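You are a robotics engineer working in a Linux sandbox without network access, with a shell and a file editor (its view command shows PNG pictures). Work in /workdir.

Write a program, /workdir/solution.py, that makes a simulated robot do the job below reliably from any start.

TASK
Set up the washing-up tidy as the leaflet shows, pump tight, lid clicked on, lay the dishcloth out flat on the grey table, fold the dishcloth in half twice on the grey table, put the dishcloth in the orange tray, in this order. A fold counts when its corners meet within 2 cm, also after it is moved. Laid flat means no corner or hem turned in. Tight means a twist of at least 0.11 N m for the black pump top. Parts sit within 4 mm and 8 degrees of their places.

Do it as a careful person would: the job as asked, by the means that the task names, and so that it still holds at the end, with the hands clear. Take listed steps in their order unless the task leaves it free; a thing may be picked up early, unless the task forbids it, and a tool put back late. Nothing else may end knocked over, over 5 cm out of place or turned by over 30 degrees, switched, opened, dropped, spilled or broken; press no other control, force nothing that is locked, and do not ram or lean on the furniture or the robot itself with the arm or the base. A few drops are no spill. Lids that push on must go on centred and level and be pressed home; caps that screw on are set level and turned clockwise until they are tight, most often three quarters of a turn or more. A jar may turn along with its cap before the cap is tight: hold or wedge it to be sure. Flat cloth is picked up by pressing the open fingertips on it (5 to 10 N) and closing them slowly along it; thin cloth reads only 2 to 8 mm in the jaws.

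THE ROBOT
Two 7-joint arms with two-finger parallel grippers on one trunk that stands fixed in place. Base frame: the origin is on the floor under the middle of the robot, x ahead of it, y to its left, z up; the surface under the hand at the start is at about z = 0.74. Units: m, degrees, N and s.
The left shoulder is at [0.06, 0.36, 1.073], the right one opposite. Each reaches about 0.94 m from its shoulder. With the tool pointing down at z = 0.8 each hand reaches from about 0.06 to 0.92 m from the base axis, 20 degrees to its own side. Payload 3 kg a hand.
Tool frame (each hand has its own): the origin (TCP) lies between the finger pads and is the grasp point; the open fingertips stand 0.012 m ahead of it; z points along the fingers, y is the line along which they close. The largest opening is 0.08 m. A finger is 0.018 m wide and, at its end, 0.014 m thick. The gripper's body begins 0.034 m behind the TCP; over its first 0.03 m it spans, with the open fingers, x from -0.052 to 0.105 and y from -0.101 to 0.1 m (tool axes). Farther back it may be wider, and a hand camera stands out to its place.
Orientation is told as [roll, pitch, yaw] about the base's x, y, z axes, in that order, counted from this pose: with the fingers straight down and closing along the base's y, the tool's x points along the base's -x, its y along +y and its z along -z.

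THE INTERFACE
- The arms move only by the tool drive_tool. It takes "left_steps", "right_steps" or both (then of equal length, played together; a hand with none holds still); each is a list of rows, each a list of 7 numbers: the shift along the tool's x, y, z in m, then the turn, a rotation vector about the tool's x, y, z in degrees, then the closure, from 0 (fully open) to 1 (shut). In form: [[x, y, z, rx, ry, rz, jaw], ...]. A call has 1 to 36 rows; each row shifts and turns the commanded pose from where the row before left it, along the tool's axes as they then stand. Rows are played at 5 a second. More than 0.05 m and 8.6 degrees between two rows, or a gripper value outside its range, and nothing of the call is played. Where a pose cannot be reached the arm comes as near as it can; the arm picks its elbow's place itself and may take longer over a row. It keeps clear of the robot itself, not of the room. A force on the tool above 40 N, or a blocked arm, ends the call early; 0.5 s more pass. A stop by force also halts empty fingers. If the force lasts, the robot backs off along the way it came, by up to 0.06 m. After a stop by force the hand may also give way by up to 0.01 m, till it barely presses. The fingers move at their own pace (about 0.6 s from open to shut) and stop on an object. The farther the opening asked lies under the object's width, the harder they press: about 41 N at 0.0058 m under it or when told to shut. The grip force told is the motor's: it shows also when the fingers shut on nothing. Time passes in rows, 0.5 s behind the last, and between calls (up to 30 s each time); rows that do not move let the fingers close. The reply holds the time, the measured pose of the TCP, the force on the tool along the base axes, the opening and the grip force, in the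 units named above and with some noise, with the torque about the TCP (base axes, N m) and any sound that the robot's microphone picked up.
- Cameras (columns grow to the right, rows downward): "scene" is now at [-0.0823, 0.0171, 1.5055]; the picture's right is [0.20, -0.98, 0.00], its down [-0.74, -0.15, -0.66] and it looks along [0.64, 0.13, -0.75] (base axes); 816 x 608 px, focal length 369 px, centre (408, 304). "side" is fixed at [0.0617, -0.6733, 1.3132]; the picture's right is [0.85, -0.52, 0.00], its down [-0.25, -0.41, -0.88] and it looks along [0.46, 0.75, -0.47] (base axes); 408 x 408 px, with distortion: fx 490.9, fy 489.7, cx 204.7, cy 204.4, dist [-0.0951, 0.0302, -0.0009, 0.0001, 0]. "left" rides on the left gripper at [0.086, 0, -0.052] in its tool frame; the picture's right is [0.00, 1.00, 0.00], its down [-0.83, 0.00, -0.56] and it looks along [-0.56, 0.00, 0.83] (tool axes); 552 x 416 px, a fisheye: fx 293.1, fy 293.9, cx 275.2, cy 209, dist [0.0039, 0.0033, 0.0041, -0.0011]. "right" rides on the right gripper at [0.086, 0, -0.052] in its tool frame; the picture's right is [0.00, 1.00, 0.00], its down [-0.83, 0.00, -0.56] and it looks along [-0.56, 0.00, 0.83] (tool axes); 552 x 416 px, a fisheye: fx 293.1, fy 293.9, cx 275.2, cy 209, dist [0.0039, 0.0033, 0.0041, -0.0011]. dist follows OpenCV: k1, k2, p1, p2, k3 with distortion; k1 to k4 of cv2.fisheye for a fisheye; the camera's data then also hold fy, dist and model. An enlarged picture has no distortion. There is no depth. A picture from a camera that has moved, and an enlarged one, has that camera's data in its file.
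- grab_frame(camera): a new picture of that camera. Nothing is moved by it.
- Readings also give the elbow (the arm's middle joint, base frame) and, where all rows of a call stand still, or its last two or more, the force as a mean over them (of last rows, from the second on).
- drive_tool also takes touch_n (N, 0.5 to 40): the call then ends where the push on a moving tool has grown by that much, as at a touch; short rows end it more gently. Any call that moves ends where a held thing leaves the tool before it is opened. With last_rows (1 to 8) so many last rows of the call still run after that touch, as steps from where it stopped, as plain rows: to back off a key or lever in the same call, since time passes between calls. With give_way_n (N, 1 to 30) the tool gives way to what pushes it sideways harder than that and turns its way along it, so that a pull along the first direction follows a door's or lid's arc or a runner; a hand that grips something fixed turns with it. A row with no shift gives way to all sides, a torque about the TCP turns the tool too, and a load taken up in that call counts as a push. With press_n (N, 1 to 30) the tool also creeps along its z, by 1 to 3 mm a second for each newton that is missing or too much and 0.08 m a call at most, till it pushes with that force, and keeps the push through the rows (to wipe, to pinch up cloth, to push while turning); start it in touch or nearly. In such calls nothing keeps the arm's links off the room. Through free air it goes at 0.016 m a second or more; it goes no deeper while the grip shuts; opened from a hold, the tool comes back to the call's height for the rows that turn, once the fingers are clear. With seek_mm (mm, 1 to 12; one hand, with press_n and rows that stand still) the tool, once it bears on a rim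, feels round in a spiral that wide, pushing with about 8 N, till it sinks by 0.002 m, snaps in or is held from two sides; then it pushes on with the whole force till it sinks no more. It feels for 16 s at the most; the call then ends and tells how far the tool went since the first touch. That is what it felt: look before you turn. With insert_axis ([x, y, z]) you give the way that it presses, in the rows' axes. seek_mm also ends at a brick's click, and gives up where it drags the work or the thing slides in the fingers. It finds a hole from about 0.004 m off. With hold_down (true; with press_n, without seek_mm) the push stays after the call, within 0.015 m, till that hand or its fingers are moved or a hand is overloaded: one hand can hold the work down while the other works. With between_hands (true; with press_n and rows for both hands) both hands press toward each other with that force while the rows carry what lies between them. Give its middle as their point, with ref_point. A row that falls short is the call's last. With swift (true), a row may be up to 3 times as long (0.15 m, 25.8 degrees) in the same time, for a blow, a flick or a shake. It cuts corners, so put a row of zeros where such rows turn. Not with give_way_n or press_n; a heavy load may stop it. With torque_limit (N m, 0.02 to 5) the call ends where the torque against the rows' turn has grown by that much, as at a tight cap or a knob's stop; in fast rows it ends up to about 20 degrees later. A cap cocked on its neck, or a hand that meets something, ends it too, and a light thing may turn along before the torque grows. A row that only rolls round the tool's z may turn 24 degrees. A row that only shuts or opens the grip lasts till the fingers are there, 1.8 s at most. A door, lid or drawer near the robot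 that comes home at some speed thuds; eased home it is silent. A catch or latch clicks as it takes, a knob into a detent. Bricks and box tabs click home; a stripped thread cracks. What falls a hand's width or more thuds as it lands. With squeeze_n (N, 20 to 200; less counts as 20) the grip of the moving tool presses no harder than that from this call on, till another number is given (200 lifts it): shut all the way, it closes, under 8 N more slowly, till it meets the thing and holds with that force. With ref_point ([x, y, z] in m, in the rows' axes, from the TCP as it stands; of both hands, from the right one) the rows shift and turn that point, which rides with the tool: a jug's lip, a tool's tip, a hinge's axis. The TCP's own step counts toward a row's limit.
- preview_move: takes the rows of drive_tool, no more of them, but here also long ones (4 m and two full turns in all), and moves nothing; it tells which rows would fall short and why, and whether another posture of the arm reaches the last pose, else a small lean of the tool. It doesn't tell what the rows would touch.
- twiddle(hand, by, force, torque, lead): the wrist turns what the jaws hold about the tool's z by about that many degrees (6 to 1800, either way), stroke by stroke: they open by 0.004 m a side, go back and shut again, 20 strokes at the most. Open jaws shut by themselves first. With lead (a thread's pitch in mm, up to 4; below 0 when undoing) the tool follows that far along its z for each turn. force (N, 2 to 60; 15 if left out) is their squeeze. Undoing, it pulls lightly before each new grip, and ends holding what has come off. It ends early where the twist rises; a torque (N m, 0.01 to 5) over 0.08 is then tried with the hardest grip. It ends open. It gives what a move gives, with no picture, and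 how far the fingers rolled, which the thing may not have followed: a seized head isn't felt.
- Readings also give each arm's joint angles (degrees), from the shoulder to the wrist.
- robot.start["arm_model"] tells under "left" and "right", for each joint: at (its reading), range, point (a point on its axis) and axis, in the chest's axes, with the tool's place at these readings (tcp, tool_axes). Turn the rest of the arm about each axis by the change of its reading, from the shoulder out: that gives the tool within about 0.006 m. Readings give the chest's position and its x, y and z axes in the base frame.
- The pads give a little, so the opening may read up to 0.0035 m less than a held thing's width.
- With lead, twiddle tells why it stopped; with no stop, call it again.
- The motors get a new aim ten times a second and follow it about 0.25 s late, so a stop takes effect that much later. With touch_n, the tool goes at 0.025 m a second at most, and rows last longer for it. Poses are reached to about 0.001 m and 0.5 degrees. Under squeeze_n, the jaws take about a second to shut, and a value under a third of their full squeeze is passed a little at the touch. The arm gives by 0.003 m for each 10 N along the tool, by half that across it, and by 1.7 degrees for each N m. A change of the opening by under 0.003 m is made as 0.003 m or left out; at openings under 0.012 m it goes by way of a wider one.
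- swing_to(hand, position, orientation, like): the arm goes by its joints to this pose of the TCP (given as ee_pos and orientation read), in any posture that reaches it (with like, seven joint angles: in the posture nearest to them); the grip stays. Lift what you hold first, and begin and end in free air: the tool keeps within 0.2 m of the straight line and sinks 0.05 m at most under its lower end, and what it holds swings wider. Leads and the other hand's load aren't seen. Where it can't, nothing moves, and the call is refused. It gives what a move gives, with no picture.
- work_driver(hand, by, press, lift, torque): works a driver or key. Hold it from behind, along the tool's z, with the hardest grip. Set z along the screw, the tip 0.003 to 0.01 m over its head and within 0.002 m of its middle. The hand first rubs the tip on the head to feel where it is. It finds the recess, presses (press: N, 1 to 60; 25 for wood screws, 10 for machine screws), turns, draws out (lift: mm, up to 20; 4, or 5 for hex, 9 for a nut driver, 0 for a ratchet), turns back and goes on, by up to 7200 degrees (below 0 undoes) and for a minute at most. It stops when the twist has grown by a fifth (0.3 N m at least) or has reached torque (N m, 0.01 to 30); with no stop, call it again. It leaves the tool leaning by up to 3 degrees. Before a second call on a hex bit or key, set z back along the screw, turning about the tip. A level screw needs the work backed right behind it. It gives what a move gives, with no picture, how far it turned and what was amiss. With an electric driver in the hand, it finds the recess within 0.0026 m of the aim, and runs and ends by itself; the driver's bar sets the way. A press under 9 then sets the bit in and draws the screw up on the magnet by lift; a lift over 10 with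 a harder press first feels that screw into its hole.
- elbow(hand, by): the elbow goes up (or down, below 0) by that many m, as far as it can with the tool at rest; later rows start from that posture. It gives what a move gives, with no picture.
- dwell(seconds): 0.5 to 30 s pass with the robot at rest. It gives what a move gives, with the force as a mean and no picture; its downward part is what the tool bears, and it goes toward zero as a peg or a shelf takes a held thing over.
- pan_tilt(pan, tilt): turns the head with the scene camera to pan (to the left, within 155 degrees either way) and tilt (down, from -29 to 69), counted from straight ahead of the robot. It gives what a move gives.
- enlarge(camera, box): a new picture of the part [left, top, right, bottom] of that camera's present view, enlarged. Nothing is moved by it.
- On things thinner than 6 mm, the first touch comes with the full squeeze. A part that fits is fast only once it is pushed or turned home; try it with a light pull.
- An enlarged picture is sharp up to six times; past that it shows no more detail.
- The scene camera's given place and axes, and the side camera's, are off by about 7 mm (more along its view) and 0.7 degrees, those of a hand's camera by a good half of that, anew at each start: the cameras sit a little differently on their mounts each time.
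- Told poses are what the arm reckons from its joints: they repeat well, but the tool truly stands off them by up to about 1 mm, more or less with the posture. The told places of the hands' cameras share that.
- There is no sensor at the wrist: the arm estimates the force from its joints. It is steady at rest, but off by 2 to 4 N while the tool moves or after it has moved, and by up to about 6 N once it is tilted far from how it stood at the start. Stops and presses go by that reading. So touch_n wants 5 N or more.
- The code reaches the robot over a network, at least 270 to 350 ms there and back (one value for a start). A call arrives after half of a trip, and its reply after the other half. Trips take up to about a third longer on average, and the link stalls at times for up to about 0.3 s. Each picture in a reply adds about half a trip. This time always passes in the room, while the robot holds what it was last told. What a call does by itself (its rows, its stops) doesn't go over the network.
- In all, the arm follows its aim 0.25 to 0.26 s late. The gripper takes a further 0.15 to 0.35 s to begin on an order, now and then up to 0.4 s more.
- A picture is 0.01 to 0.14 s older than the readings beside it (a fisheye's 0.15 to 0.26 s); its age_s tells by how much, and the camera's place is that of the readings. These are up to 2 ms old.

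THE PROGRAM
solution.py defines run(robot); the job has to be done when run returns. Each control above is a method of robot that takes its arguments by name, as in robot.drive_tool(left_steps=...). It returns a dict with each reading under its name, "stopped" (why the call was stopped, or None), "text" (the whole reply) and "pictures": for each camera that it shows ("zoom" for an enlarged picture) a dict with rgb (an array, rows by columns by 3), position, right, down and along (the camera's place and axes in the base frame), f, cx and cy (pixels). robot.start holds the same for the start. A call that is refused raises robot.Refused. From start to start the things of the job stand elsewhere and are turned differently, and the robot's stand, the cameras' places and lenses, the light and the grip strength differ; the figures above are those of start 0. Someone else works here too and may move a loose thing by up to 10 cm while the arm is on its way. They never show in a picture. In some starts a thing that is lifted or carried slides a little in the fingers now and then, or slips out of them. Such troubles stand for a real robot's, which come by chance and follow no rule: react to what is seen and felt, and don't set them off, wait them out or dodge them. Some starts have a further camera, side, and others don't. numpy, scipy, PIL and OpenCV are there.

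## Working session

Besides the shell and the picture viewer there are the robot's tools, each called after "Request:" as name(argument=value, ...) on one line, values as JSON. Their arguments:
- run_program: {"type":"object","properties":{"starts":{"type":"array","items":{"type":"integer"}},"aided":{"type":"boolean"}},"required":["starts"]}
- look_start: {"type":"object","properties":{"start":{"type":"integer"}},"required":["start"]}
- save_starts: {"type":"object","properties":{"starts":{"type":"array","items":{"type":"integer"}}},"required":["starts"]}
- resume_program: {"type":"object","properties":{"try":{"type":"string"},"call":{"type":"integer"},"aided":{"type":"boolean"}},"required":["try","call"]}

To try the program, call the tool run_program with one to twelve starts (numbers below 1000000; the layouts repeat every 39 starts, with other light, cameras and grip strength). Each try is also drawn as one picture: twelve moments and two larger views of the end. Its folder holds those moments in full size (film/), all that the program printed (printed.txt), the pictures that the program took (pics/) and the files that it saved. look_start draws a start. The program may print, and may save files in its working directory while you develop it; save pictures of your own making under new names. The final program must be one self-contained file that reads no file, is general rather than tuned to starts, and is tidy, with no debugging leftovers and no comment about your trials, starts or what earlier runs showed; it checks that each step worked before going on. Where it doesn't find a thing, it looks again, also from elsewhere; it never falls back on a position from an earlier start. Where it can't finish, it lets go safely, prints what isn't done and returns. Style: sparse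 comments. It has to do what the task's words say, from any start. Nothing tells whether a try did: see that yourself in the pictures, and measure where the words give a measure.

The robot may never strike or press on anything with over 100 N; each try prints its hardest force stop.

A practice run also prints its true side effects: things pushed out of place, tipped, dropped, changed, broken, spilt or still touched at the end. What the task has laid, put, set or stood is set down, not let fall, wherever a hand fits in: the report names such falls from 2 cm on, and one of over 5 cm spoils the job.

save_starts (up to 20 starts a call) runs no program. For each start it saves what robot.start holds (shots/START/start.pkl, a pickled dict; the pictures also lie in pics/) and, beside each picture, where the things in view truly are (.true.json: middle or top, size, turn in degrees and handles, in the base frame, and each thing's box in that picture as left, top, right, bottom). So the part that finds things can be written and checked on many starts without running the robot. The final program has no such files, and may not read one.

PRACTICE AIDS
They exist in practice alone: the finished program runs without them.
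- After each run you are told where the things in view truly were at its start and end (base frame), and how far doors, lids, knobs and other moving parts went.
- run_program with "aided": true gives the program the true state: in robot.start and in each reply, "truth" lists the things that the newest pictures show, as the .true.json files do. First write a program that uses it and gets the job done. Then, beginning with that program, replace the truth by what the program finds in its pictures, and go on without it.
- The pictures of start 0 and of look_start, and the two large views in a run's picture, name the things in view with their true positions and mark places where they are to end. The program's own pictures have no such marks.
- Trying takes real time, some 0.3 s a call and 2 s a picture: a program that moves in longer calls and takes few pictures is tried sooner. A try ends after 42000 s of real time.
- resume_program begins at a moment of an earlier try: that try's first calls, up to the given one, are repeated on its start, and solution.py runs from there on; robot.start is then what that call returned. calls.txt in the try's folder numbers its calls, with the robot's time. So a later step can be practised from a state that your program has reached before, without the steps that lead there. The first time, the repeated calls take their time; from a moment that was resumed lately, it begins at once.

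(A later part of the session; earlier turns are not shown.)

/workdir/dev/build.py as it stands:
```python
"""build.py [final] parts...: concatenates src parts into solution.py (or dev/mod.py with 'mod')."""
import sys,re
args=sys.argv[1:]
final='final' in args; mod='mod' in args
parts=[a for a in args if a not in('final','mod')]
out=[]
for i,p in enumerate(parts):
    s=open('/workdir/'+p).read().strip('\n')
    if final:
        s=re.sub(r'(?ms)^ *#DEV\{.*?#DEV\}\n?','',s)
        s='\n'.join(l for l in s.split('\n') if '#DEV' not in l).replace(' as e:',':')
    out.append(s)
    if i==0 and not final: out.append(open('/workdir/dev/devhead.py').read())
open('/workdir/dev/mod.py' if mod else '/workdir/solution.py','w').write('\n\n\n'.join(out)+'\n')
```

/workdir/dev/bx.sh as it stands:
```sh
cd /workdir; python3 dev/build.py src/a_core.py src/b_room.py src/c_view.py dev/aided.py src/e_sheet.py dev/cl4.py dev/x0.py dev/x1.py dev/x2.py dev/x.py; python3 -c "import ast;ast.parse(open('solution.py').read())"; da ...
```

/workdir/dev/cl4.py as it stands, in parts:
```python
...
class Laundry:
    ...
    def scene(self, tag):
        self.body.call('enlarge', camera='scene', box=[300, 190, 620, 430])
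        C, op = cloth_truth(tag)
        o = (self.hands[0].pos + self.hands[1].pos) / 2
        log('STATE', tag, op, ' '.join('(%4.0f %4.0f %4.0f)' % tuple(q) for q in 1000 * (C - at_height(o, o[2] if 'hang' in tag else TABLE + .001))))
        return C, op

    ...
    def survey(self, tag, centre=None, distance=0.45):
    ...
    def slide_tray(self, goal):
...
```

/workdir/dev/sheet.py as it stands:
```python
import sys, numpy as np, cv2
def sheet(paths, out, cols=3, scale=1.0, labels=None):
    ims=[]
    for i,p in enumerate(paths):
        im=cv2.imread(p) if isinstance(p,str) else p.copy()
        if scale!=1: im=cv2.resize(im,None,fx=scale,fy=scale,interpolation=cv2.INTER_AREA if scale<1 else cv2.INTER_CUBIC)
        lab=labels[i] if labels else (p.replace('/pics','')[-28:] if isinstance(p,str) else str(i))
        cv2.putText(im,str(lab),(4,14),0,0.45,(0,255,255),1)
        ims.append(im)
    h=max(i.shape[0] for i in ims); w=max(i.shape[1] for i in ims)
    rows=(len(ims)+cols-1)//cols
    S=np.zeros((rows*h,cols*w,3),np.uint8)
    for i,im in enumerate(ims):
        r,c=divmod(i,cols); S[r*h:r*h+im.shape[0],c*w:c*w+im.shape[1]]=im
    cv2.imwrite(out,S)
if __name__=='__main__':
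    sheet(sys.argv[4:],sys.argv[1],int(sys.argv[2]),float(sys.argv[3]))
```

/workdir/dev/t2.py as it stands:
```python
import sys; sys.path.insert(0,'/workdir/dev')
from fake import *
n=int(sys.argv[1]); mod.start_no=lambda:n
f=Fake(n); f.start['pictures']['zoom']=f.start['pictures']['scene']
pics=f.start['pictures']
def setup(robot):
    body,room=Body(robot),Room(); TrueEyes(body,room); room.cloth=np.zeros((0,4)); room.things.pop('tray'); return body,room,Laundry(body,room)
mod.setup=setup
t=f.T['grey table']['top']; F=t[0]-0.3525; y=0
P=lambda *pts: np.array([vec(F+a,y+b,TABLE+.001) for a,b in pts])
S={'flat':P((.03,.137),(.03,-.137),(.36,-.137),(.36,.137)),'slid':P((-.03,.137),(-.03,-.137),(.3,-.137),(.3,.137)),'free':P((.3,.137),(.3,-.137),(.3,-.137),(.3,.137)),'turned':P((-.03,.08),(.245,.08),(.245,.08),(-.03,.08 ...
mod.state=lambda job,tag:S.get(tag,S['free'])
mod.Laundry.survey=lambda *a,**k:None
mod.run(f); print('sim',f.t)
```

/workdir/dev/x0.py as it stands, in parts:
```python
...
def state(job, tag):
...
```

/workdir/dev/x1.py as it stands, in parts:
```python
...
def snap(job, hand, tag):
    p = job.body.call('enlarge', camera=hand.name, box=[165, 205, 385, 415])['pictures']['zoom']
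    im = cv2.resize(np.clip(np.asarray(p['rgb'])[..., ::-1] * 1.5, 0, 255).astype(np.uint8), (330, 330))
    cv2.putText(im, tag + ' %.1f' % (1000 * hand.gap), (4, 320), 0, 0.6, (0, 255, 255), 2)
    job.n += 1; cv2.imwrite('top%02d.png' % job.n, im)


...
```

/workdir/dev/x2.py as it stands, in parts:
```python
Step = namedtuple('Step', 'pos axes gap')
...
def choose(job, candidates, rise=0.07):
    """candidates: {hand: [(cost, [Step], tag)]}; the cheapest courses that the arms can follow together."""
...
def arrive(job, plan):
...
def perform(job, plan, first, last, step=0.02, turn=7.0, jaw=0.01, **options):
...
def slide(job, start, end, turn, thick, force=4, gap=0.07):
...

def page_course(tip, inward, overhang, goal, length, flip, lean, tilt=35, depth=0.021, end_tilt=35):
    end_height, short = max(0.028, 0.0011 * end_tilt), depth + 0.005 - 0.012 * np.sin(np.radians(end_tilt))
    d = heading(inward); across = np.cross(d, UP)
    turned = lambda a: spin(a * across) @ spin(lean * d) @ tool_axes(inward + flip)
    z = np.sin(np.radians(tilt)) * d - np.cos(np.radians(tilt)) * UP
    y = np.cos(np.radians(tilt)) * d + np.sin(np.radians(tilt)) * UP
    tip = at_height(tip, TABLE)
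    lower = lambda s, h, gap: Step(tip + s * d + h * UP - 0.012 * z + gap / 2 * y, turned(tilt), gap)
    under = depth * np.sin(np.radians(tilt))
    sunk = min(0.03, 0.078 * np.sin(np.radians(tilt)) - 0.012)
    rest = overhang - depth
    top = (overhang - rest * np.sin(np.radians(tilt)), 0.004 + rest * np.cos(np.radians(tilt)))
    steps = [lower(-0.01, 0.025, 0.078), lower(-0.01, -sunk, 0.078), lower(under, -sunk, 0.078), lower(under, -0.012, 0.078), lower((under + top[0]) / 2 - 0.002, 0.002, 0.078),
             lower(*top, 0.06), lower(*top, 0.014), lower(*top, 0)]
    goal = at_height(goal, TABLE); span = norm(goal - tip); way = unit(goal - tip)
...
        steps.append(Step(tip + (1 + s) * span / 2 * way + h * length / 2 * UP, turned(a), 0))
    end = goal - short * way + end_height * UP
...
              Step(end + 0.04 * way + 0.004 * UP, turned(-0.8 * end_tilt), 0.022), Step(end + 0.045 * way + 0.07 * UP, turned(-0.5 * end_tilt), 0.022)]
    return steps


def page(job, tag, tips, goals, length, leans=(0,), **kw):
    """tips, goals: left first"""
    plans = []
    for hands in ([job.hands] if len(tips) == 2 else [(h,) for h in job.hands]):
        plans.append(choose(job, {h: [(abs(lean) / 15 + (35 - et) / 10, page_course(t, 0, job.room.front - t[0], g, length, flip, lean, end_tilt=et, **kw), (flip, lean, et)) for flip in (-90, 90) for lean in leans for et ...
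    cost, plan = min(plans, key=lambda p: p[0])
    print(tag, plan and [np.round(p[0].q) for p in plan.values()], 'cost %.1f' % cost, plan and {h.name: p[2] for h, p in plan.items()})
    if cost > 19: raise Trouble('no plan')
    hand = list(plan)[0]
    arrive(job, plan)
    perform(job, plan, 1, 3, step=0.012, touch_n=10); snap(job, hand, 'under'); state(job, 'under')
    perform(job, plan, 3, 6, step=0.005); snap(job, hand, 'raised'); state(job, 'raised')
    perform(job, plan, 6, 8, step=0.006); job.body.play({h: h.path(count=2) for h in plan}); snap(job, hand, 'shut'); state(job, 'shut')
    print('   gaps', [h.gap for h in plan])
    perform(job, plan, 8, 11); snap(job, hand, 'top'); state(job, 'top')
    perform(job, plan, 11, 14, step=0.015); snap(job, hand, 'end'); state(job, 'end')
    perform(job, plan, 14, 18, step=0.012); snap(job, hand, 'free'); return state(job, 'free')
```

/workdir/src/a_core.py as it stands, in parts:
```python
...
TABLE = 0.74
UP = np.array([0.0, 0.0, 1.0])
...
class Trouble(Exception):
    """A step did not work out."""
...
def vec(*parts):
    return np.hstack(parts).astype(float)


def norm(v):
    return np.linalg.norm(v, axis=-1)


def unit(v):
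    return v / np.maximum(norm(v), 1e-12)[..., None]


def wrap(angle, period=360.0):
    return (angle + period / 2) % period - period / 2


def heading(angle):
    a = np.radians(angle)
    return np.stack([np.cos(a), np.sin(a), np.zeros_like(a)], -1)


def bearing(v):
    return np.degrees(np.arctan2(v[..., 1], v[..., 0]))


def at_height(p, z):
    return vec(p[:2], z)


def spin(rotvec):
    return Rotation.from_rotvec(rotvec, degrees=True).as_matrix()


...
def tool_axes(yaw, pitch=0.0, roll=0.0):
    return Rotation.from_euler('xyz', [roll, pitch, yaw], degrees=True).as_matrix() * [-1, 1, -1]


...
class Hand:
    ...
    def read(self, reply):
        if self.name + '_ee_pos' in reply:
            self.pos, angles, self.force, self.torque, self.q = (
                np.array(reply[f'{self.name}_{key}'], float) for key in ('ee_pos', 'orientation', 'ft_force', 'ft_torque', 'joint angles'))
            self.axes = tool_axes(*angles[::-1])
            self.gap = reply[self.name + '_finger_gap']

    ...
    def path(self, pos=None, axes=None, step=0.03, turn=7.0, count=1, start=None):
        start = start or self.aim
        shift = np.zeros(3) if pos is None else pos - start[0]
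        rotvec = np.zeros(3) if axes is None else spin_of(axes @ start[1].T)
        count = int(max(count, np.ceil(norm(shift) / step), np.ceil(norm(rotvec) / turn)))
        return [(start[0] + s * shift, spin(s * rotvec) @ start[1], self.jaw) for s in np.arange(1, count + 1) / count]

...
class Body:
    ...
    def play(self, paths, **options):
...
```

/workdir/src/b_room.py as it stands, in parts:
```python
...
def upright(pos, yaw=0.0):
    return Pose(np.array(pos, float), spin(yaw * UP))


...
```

View /workdir/dev/v/a.png

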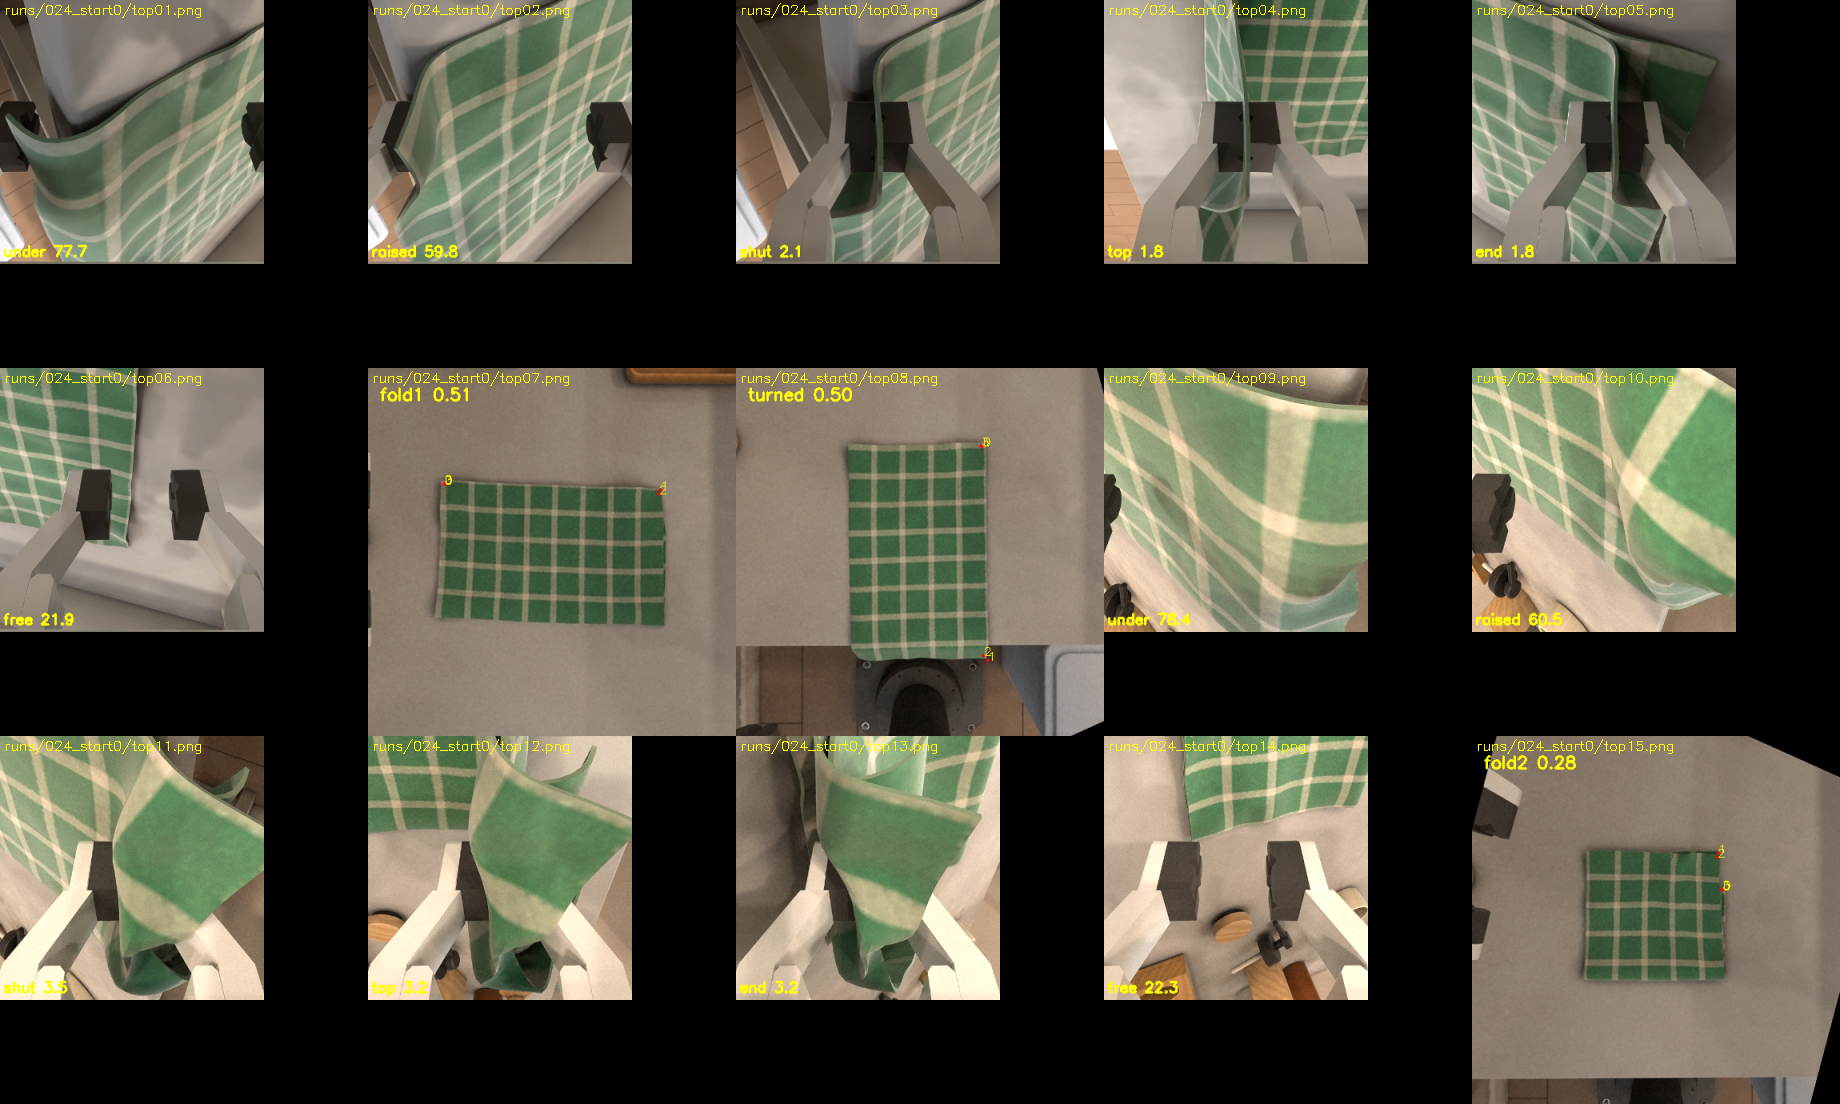

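```bash
cd /workdir; grep -n "enlar\|grab_" runs/024_start0/calls.txt | sed -n 14,26p | cut -c1-120; python3 - <<'E'
s=open('dev/x2.py').read()
a=s.index('def page_course'); b=s.index('def page(job')
s=s[:a]+'''def scoop_course(tip, inward, overhang, flip, tilt=35, depth=0.018):
    d = heading(inward)
    axes = tilted(inward, flip, tilt)
    sine, cosine = np.sin(np.radians(tilt)), np.cos(np.radians(tilt))
    lower = lambda s, h, gap: Step(at_height(tip, TABLE + h) + s * d - 0.012 * axes[:, 2] + gap / 2 * (cosine * d + sine * UP), axes, gap)
    under, sunk, rest = depth * sine, min(0.027, 0.078 * sine - 0.014), overhang + 0.004 - depth
    top = (overhang + 0.004 - rest * sine, 0.004 + rest * cosine)
    return [lower(-0.01, 0.025, 0.078), lower(-0.01, -sunk, 0.078), lower(under, -sunk, 0.078), lower(under, -0.012, 0.078), lower(0.6 * under + 0.4 * top[0], 0.002, 0.078),
            lower(*top, 0.06), lower(*top, 0.014), lower(*top, 0)]


def tilted(inward, flip, tilt):
    return spin(tilt * np.cross(heading(inward), UP)) @ tool_axes(inward + flip)


def page_course(tip, inward, overhang, goal, length, flip, lean, tilt=35, depth=0.018, end_tilt=35):
    end_height, short = max(0.028, 0.0011 * end_tilt), depth + 0.007 - 0.012 * np.sin(np.radians(end_tilt))
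    turned = lambda a: tilted(inward, flip, a)
    steps = scoop_course(tip, inward, overhang, flip, tilt, depth)
    tip, goal = at_height(tip, TABLE), at_height(goal, TABLE); span = norm(goal - tip); way = unit(goal - tip)
    for s, h, a in [(-0.72, 0.5, tilt), (-0.35, 0.75, 22), (0, 0.82, 0), (0.35, 0.72, -0.6 * end_tilt), (0.62, 0.48, -end_tilt)]:
        steps.append(Step(tip + (1 + s) * span / 2 * way + h * length / 2 * UP, turned(a), 0))
    end = goal - short * way + end_height * UP
    steps += [Step(end, turned(-end_tilt), 0), Step(end, turned(-end_tilt), 0.014), Step(end, turned(-end_tilt), 0.022),
              Step(end + 0.04 * way + 0.004 * UP, turned(-0.8 * end_tilt), 0.022), Step(end + 0.045 * way + 0.07 * UP, turned(-0.5 * end_tilt), 0.022)]
    return steps


def carry_course(tip, inward, overhang, goal, direction, flip, tilt=35, depth=0.026, end_tilt=35):
    """The held corner ends at goal, with the packet along `direction` from it (the same side up)."""
    steps = scoop_course(tip, inward, overhang, flip, tilt, depth)
    d, e, start = heading(inward), heading(direction), steps[-1].pos
    direction = inward + wrap(direction - inward)
    at = lambda s, h, a, gap=0: Step(at_height(goal + s * e, TABLE + h), tilted(direction, flip, a), gap)
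    steps += [Step(start + 0.04 * d + 0.08 * UP, steps[0].axes, 0), Step(start + 0.13 * d + 0.22 * UP, tilted(inward, flip, 20), 0),
              at(0.21, 0.25, 20), at(0.2, 0.2, 30), at(0.13, 0.14, end_tilt), at(0.07, 0.085, end_tilt), at(0.024, 0.04, end_tilt),
              at(0.024, 0.04, end_tilt, 0.014), at(0.024, 0.042, end_tilt, 0.026), at(-0.02, 0.055, end_tilt, 0.026), at(-0.02, 0.12, end_tilt, 0.026)]
    return steps


def carry(job, tip, tray, sides):
    """sides: the packet's long and short side as vectors from the tip."""
    diagonal = sides[0] + sides[1]
    courses = []
    for sign in (1, -1):
        turn = bearing(sign * tray.axes[:, 1]) - bearing(sides[0])
        new = spin(turn * UP) @ diagonal
        for flip in (-90, 90):
            courses.append((abs(wrap(turn)) / 90, carry_course(tip, bearing(diagonal), job.room.front - tip[0], tray.pos - new / 2, bearing(new), flip), (round(wrap(turn)), flip)))
    job.ignored = ('tray',)
    cost, plan = min((choose(job, {h: courses}, 0.03) for h in job.hands), key=lambda p: p[0])
    print('carry cost %.1f' % cost, plan and {h.name: p[2] for h, p in plan.items()})
    if cost > 19: raise Trouble('no plan')
    hand = list(plan)[0]
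    arrive(job, plan)
    perform(job, plan, 1, 3, step=0.012, touch_n=10); snap(job, hand, 'under'); state(job, 'under')
    perform(job, plan, 3, 6, step=0.005); snap(job, hand, 'raised'); state(job, 'raised')
    perform(job, plan, 6, 8, step=0.006); job.body.play({h: h.path(count=2) for h in plan}); snap(job, hand, 'shut'); state(job, 'shut')
    print('   gaps', [h.gap for h in plan])
    perform(job, plan, 8, 11, step=0.025); state(job, 'hang'); job.scene('hang')
    perform(job, plan, 11, 15, step=0.015); snap(job, hand, 'end'); state(job, 'end')
    perform(job, plan, 15, 19, step=0.012); snap(job, hand, 'free'); return state(job, 'free')


'''+s[b:]
open('dev/x2.py','w').write(s)
E
cat > dev/x.py <<'E'
def run(robot):
    body, room, job = setup(robot)
    left, right = job.hands
    job.lane = 0.0
    try:
        C = state(job, 'fold1')
        a, b = (C[0] + C[3]) / 2, (C[1] + C[2]) / 2
        u = unit(at_height(b - a, 0)); v = np.cross(UP, u); v *= -np.sign(v[0])
        centre = (a + b) / 2 + 0.08 * v
        turn = wrap(-bearing(u), 180)
        slide(job, centre, vec(room.front - 0.02 + norm(b - a) / 2, job.lane, TABLE), turn, 0.002)
        C = state(job, 'turned'); v = spin(turn * UP) @ v
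        a, b = sorted([(C[0] + C[3]) / 2, (C[1] + C[2]) / 2], key=lambda p: p[0])
        C = page(job, 'fold2', [a + 0.055 * v], [b + 0.055 * v], 0.275)
        job.survey('fold2', at_height(C.mean(0) + 0.08 * v - vec(0.06, 0, 0), TABLE), 0.34)
        tip = at_height(C.mean(0), TABLE); sides = np.array([0.165 * v, -0.137 * unit(at_height(b - a, 0))])
        turn = wrap(-bearing(sides.sum(0))); new = sides @ spin(turn * UP).T
        slide(job, tip + sides.sum(0) / 2, vec(room.front - 0.032, 0.07, TABLE) + new.sum(0) / 2, turn, 0.005)
        C = state(job, 'corner')
        home = upright((0.556, -0.181, TABLE), -96)
        room.things.setdefault('tray', upright((0.945, -0.189, TABLE), -90))
        job.slide_tray(home)
        C = carry(job, at_height(C.mean(0), TABLE), home, new)
        job.survey('moved', home.pos, 0.34)
    except Trouble as e:
        print('TROUBLE', e)
    print('ended', time.strftime('%H:%M:%S'))
E
python3 dev/build.py mod src/a_core.py src/b_room.py src/c_view.py dev/aided.py src/e_sheet.py dev/cl4.py dev/x0.py dev/x1.py dev/x2.py dev/x.py
sed -i "s/^mod.state=.*/S['corner']=P(*[(-.032,.07)]*4); mod.Laundry.scene=lambda *a:None\nmod.state=lambda job,tag:S.get(tag,S['free'])/" dev/t2.py
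cd dev/v; for n in 0; do echo == $n; python3 ../t2.py $n 2>&1 | grep -v "^  #\|bear\|gaps\|ended" | cut -c1-200; done
```

```text
52:52 124.5 s enlarge
55:55 134.4 s enlarge
61:61 154.7 s enlarge
62:62 155.3 s grab_frame
63:63 155.8 s grab_frame
70:70 167.6 s grab_frame
76:76 184.5 s enlarge
77:77 185.1 s grab_frame
79:79 188.8 s enlarge
80:80 189.3 s grab_frame
83:83 193.5 s enlarge
84:84 194.1 s grab_frame
86:86 197.9 s enlarge
== 0
   slide right 30.0 cost 0.4
fold2 [array([  36.,    7.,   -1.,  154., -119.,   22.,   61.])] cost 0.7 {'left': (-90, 0, 35)}
   slide left -90.0 cost 0.4
   tray cost 5.2
carry cost 2.3 {'right': (-146, 90)}
sim 102.60000000000002
```

```bash
cd /workdir; bash dev/bx.sh; sed -n 86,97p runs/024_start0/calls.txt | cut -c1-100
```

```text
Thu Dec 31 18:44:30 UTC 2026
86 197.9 s enlarge
87 198.7 s grab_frame
88 202.4 s drive_tool
89 202.8 s enlarge
90 203.3 s grab_frame
91 207.8 s drive_tool
92 208.1 s enlarge
93 208.7 s grab_frame
94 212.6 s swing_to
95 214.7 s swing_to
96 215.0 s enlarge
97 217.4 s drive_tool
```

Request:
resume_program(try="024_start0", call=96, aided=true)

```text
start 0: the program ran to its end; ended at 355 s after 73 calls; force stops 0; side effects: none; picture: runs/025_start0/film.png
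truly, at the start (base frame, m): tidy base middle [0.737, 0.398, 0.751], turned 91.0 degrees; brown soap bottle middle [0.527, 0.503, 0.789], turned 24.0 degrees; brush dish middle [0.478, 0.295, 0.754], turned 95.0 degrees; steel tin middle [0.61, 0.525, 0.777], turned -11.0 degrees; round pot brush middle [0.485, 0.383, 0.772], turned 107.0 degrees; black pump top middle [0.606, 0.327, 0.754], turned -64.0 degrees; wooden tin lid middle [0.639, 0.242, 0.748], turned -25.0 degrees; dishcloth middle [0.654, 0.066, 0.756], its own corners [[0.624, 0.073, 0.741], [0.607, 0.003, 0.748], [0.685, -0.021, 0.741], [0.691, 0.191, 0.741]], 28% lying open; grey table top [0.748, 0.14, 0.74], turned -90.0 degrees; tray top [0.556, -0.181, 0.744], turned -96.0 degrees; pump block middle [0.589, 0.422, 0.768], turned -72.0 degrees; orange tray middle [0.556, -0.181, 0.751], turned -96.0 degrees
truly, at the end (base frame, m): tidy base middle [0.737, 0.398, 0.751], turned 91.0 degrees; brown soap bottle middle [0.527, 0.503, 0.789], turned 24.0 degrees; brush dish middle [0.478, 0.295, 0.754], turned 95.0 degrees; steel tin middle [0.61, 0.525, 0.777], turned -11.0 degrees; round pot brush middle [0.485, 0.383, 0.772], turned 107.0 degrees; black pump top middle [0.606, 0.327, 0.754], turned -64.0 degrees; wooden tin lid middle [0.639, 0.242, 0.748], turned -25.0 degrees; dishcloth middle [0.569, -0.175, 0.748], its own corners [[0.655, -0.122, 0.754], [0.649, -0.104, 0.751], [0.647, -0.113, 0.756], [0.653, -0.124, 0.752]], 27% lying open; grey table top [0.748, 0.14, 0.74], turned -90.0 degrees; tray top [0.555, -0.181, 0.744], turned -96.0 degrees; orange tray middle [0.555, -0.181, 0.751], turned -96.0 degrees; pump block middle [0.589, 0.422, 0.768], turned -72.0 degrees
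fold1        open 0.51 top 12 ( 706  131   7) ( 698 -138   2) ( 693 -136   1) ( 705  131   3) | 03 4 12 5 01 269 32 267 max 269
turned       open 0.51 top 10 ( 646  -78   6) ( 376  -85  -2) ( 379  -81  -3) ( 647  -77   3) | 03 3 12 5 01 270 32 268 max 271
fold2 [array([ 46.,  15.,  -0., 143., -98.,  24.,  49.])] cost 0.9 {'right': (90, 0, 35)}
under        open 0.51 top 10 ( 646  -78   6) ( 376  -85  -2) ( 379  -81  -3) ( 647  -77   3) | 03 3 12 5 01 270 32 268 max 271
raised       open 0.50 top 29 ( 646  -78   6) ( 375  -80  11) ( 376  -77   8) ( 647  -77   3) | 03 3 12 4 01 271 32 271 max 272
shut         open 0.50 top 30 ( 645  -78   6) ( 372  -80  17) ( 373  -78  12) ( 645  -77   3) | 03 3 12 5 01 273 32 272 max 273
   gaps [0.0025]
top          open 0.32 top 128 ( 645  -78   6) ( 521  -79 125) ( 487  -71 119) ( 645  -77   3) | 03 3 12 35 01 172 32 196 max 196
end          open 0.25 top 54 ( 645  -78   6) ( 648  -76  39) ( 626  -75  50) ( 646  -77   3) | 03 3 12 25 01 33 32 51 max 51
free         open 0.26 top 32 ( 645  -79   5) ( 660  -75   3) ( 653  -72   7) ( 646  -78   3) | 03 2 12 9 01 16 32 10 max 16
corner       open 0.26 top 32 ( 364   76  -4) ( 358   62  -1) ( 364   66   4) ( 370   75 -14) | 03 12 12 9 01 16 32 21 max 22
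carry cost 2.3 {'right': (-146, 90)}
under        open 0.26 top 31 ( 364   76  -4) ( 358   62  -2) ( 364   66   4) ( 372   75 -13) | 03 12 12 9 01 15 32 21 max 22
raised       open 0.24 top 50 ( 385   76  44) ( 382   62  50) ( 388   65  49) ( 387   75  25) | 03 19 12 7 01 16 32 26 max 29
shut         open 0.24 top 41 ( 373   75  35) ( 368   61  41) ( 376   65  41) ( 385   75  23) | 03 17 12 9 01 16 32 22 max 28
   gaps [0.0055]
hang         open 0.09 top 272 ( 481 -241 266) ( 473 -223 272) ( 471 -229 270) ( 476 -244 250) | 03 17 12 7 01 21 32 25 max 31
end          open 0.25 top 59 ( 639 -135  54) ( 632 -115  59) ( 630 -122  59) ( 630 -140  41) | 03 17 12 7 01 22 32 25 max 31
free         open 0.27 top 24 ( 655 -122  14) ( 649 -104  11) ( 647 -113  16) ( 653 -124  12) | 03 3 12 10 01 19 32 13 max 20
ended 19:05:12
```

```bash
cd /workdir; python3 dev/sheet.py dev/v/a.png 5 0.8 runs/025_start0/top*.png
```

```text
(no output)
```

View /workdir/dev/v/a.png

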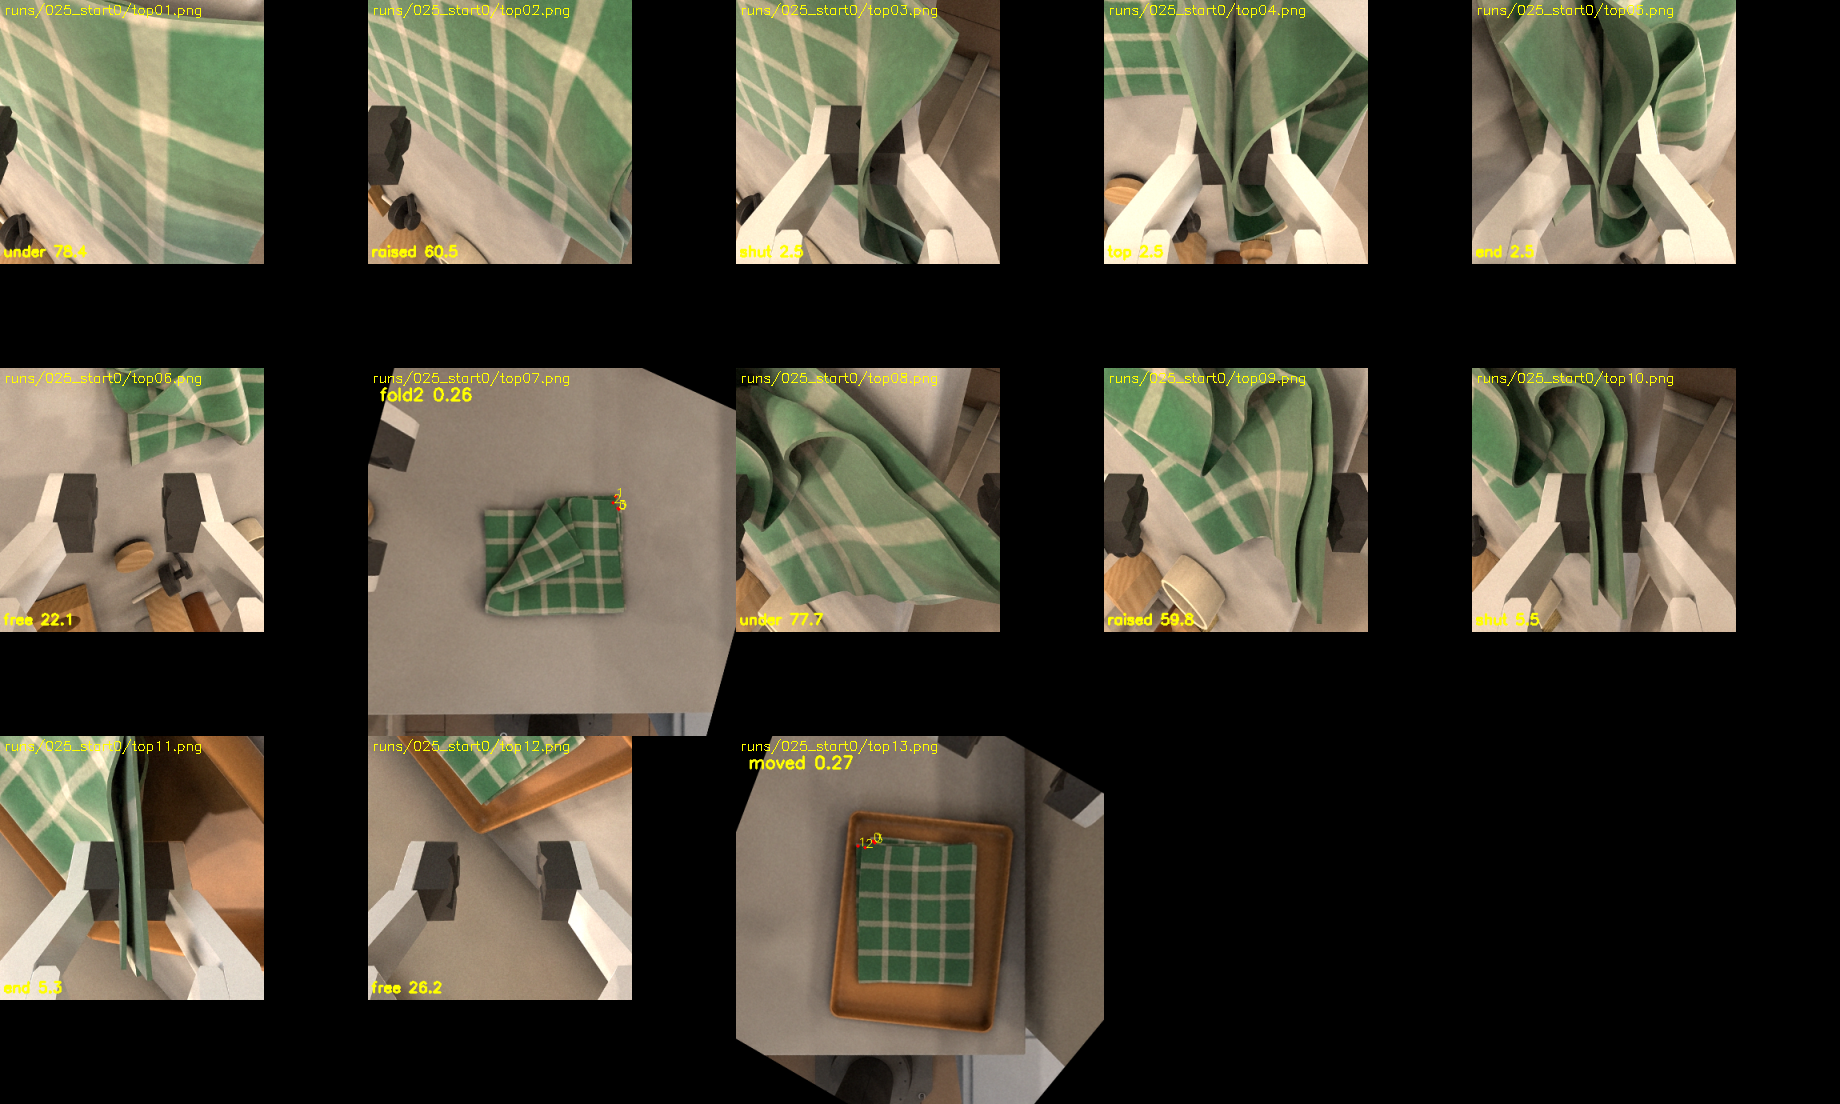

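```bash
cd /workdir; ls runs/016_start2/pics | head -24 | tr '\n' ' '; python3 dev/sheet.py dev/v/a.png 4 0.85 $(ls runs/016_start2/pics/*zoom.png | head -4) $(ls runs/016_start8/pics/*zoom.png | head -4) $(ls runs/016_start15/pics/*zoom.png | head -4)
```

```text
000_left.json 000_left.png 000_right.json 000_right.png 000_scene.json 000_scene.png 000_side.json 000_side.png 003_scene.json 003_scene.png 005_zoom.json 005_zoom.png 008_zoom.json 008_zoom.png 010_zoom.json 010_zoom.png 013_zoom.json 013_zoom.png 017_zoom.json 017_zoom.png 019_zoom.json 019_zoom.png 022_zoom.json 022_zoom.png 
```

View /workdir/dev/v/a.png

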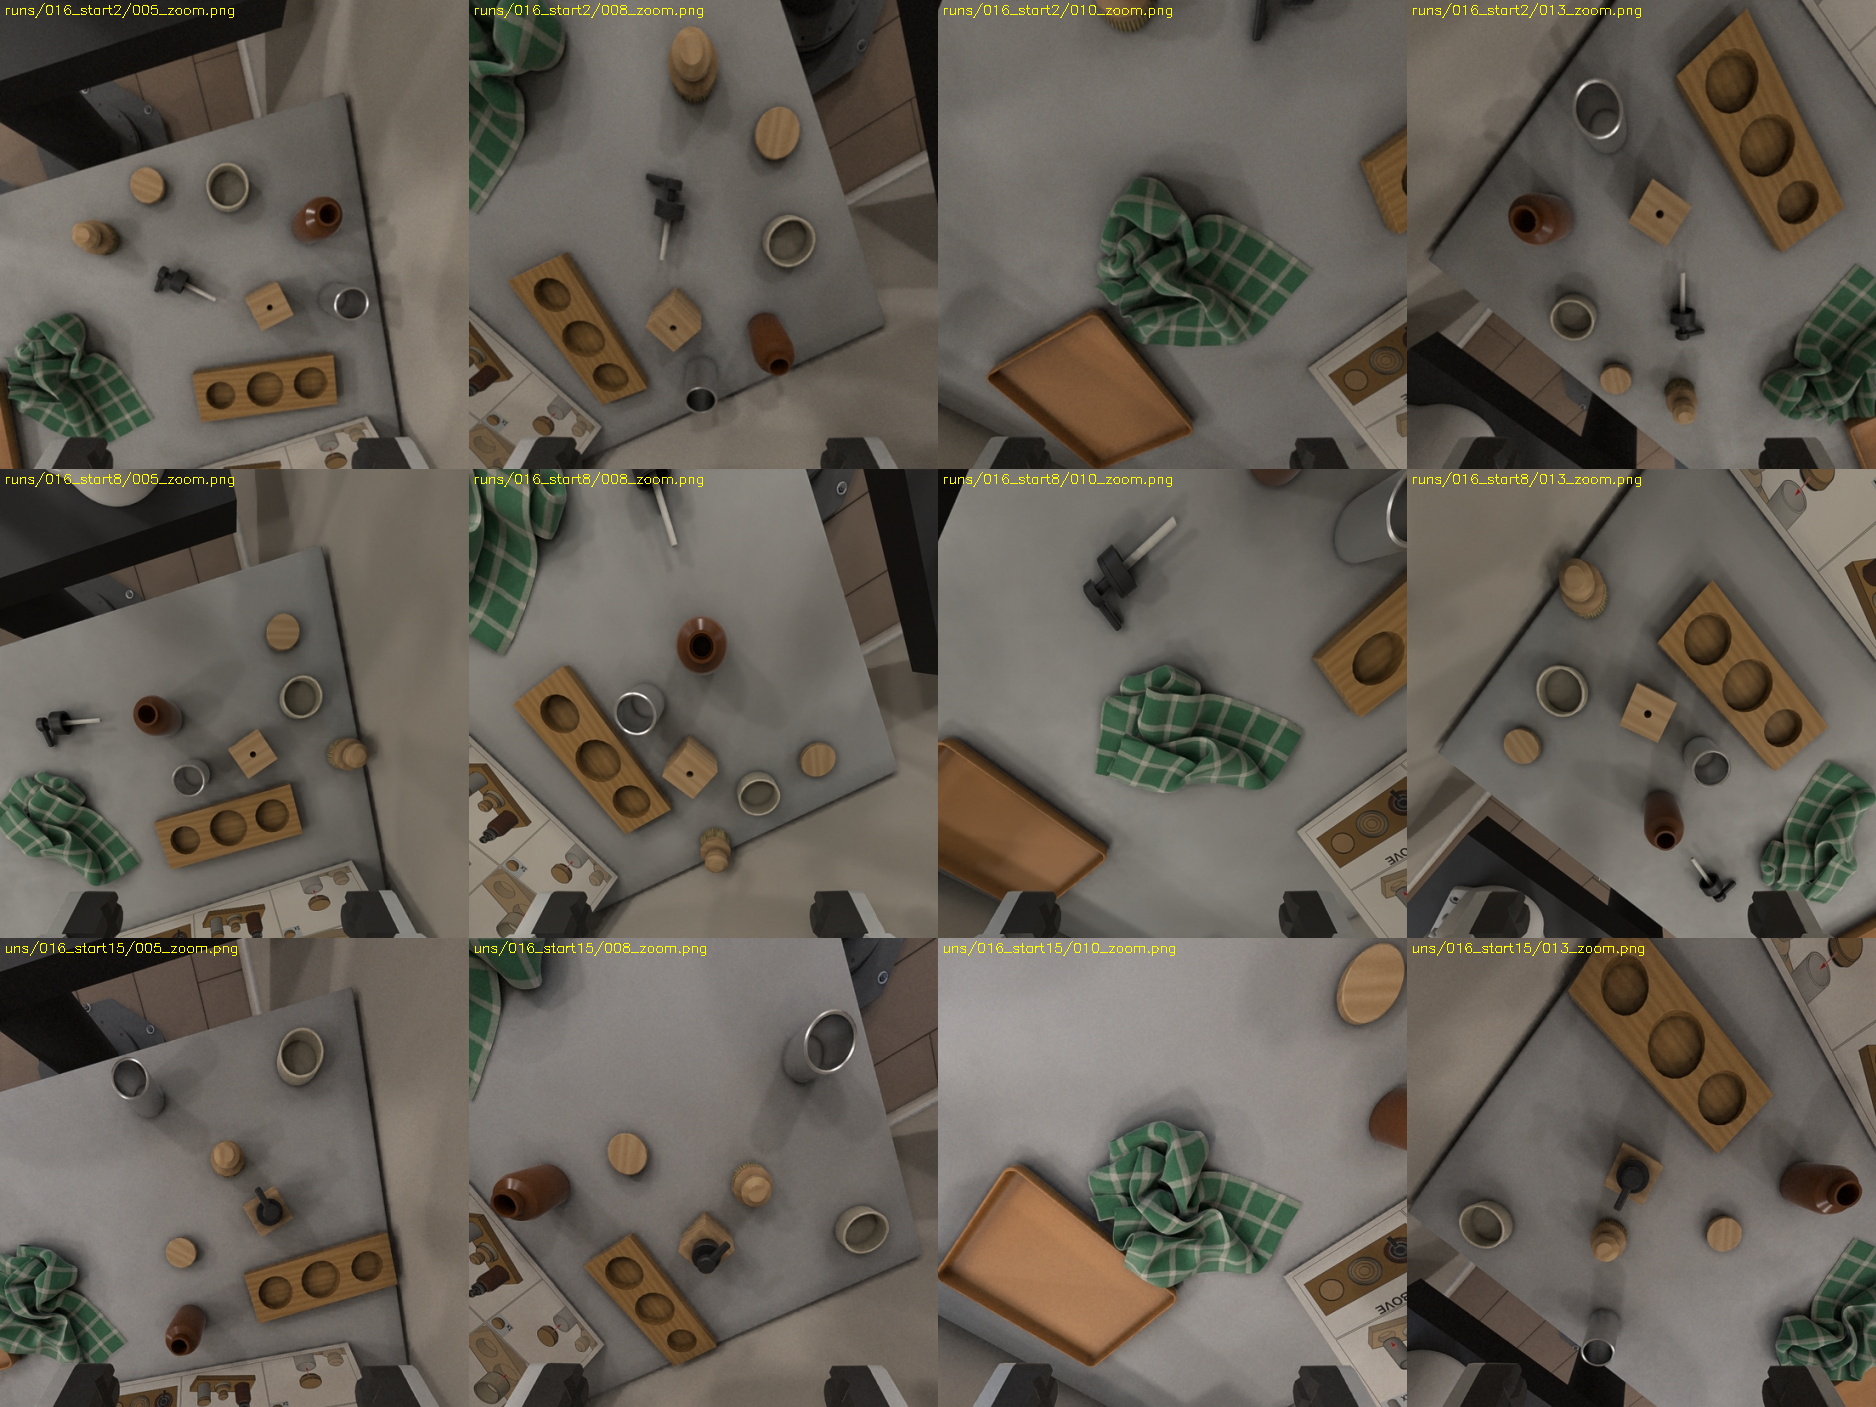

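```bash
cd /workdir; python3 - <<'E'
import glob,cv2,numpy as np
F={}
for r in ('013','014','015','016'):
    for d in glob.glob('runs/%s_start*'%r): F[int(d.split('start')[1])]=d+'/top01.png'
T=[]
for n in sorted(F):
    im=cv2.imread(F[n]); h=im.shape[0]//2; im=im[h-160:h+160,h-160:h+160].copy(); cv2.putText(im,str(n),(280,310),0,.7,(255,255,255),2); T.append(im)
while len(T)%6: T.append(T[0]*0)
cv2.imwrite('dev/v/a.png',np.vstack([np.hstack(T[i:i+6]) for i in range(0,len(T),6)]))
E
for d in runs/016_start*; do echo "$d: $(grep -h "RESULT pass\|CHOSEN\|TROUBLE" $d/log.txt | sed -e 's/RESULT pass [0-9] \([0-9.]*\).*/\1/' -e 's/CHOSEN //' -e 's/tug.*/tug/' -e 's/sweep.*/sw/' | tr -d "[](),'" | tr '\n' '|' | cut -c1-260)"; done
```

```text
runs/016_start0: 0.28|tug|0.36|bis 3 cross 2 away|0.98|
runs/016_start1: 0.3|tug|0.41|bis 3 hem 0 toward|0.42|bis 3 hem 0 toward|0.44|hem 3 cross 2 away|0.41|bis 1 hem 2 toward|0.8|cross 0 bis 3 away|0.93|bis 1 cross 0 away|0.99|sw|1.0|
runs/016_start10: 0.3|tug|0.4|bis 1 cross 2 toward|0.94|bis 1 cross 0 away|0.97|sw|0.97|bis 3 cross 0 toward|0.99|sw|0.99|bis 3 cross 2 away|0.99|sw|0.99|TROUBLE the right arm was stopped: stopped right hand: the force on the tool passed its limit at 54 N the readings are from 
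runs/016_start11: 0.29|tug|0.35|bis 3 hem 0 toward|0.37|hem 1 cross 2 toward|0.37|tug|0.41|bis 3 hem 2 away|0.4|hem None hem None toward|0.29|hem None hem None away|0.69|hem None hem None away|TROUBLE the dishcloth is not in view|
runs/016_start14: 0.29|tug|0.39|bis 3 cross 2 away|0.99|sw|0.99|bis 1 cross 2 toward|0.99|sw|0.99|bis 1 cross 0 away|0.99|sw|0.99|
runs/016_start15: 0.34|tug|0.43|bis 3 hem 0 toward|0.59|bis 3 cross 2 away|0.98|sw|0.98|bis 1 cross 2 toward|0.95|sw|0.95|bis 1 cross 0 away|0.98|sw|sw|0.98|
runs/016_start16: 0.32|tug|0.46|bis 3 hem 0 toward|0.9|cross 2 bis 1 away|0.98|sw|0.98|
runs/016_start2: 0.36|tug|0.45|bis 3 hem 0 toward|0.67|cross 2 hem 3 toward|0.67|cross 2 hem 3 toward|0.66|cross 2 hem 3 toward|0.64|hem None hem None away|TROUBLE the dishcloth is not in view|
runs/016_start3: 0.29|tug|0.33|bis 3 cross 2 away|0.99|sw|0.99|bis 1 cross 2 toward|0.99|sw|0.99|cross 0 bis 3 away|0.99|
runs/016_start7: 0.26|tug|0.3|hem 3 cross 2 away|0.3|tug|0.41|hem 3 cross 2 away|0.37|hem None hem None toward|0.41|bis 1 hem 2 away|0.56|cross 0 bis 1 away|0.96|sw|sw|0.97|sw|sw|0.97|
runs/016_start8: 0.27|tug|0.29|tug|0.29|hem None hem None toward|0.67|cross 2 bis 1 away|TROUBLE the right arm was stopped: stopped right hand: the force on the tool passed its limit at 61 N the readings are from after the stop; the commanded pose is now the measured one|
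runs/016_start9: 0.28|tug|0.37|tug|0.43|hem None hem None toward|0.37|bis 1 hem 2 away|0.5|cross 0 bis 1 away|0.96|sw|sw|0.96|cross 0 bis 3 toward|0.98|sw|sw|0.99|
```

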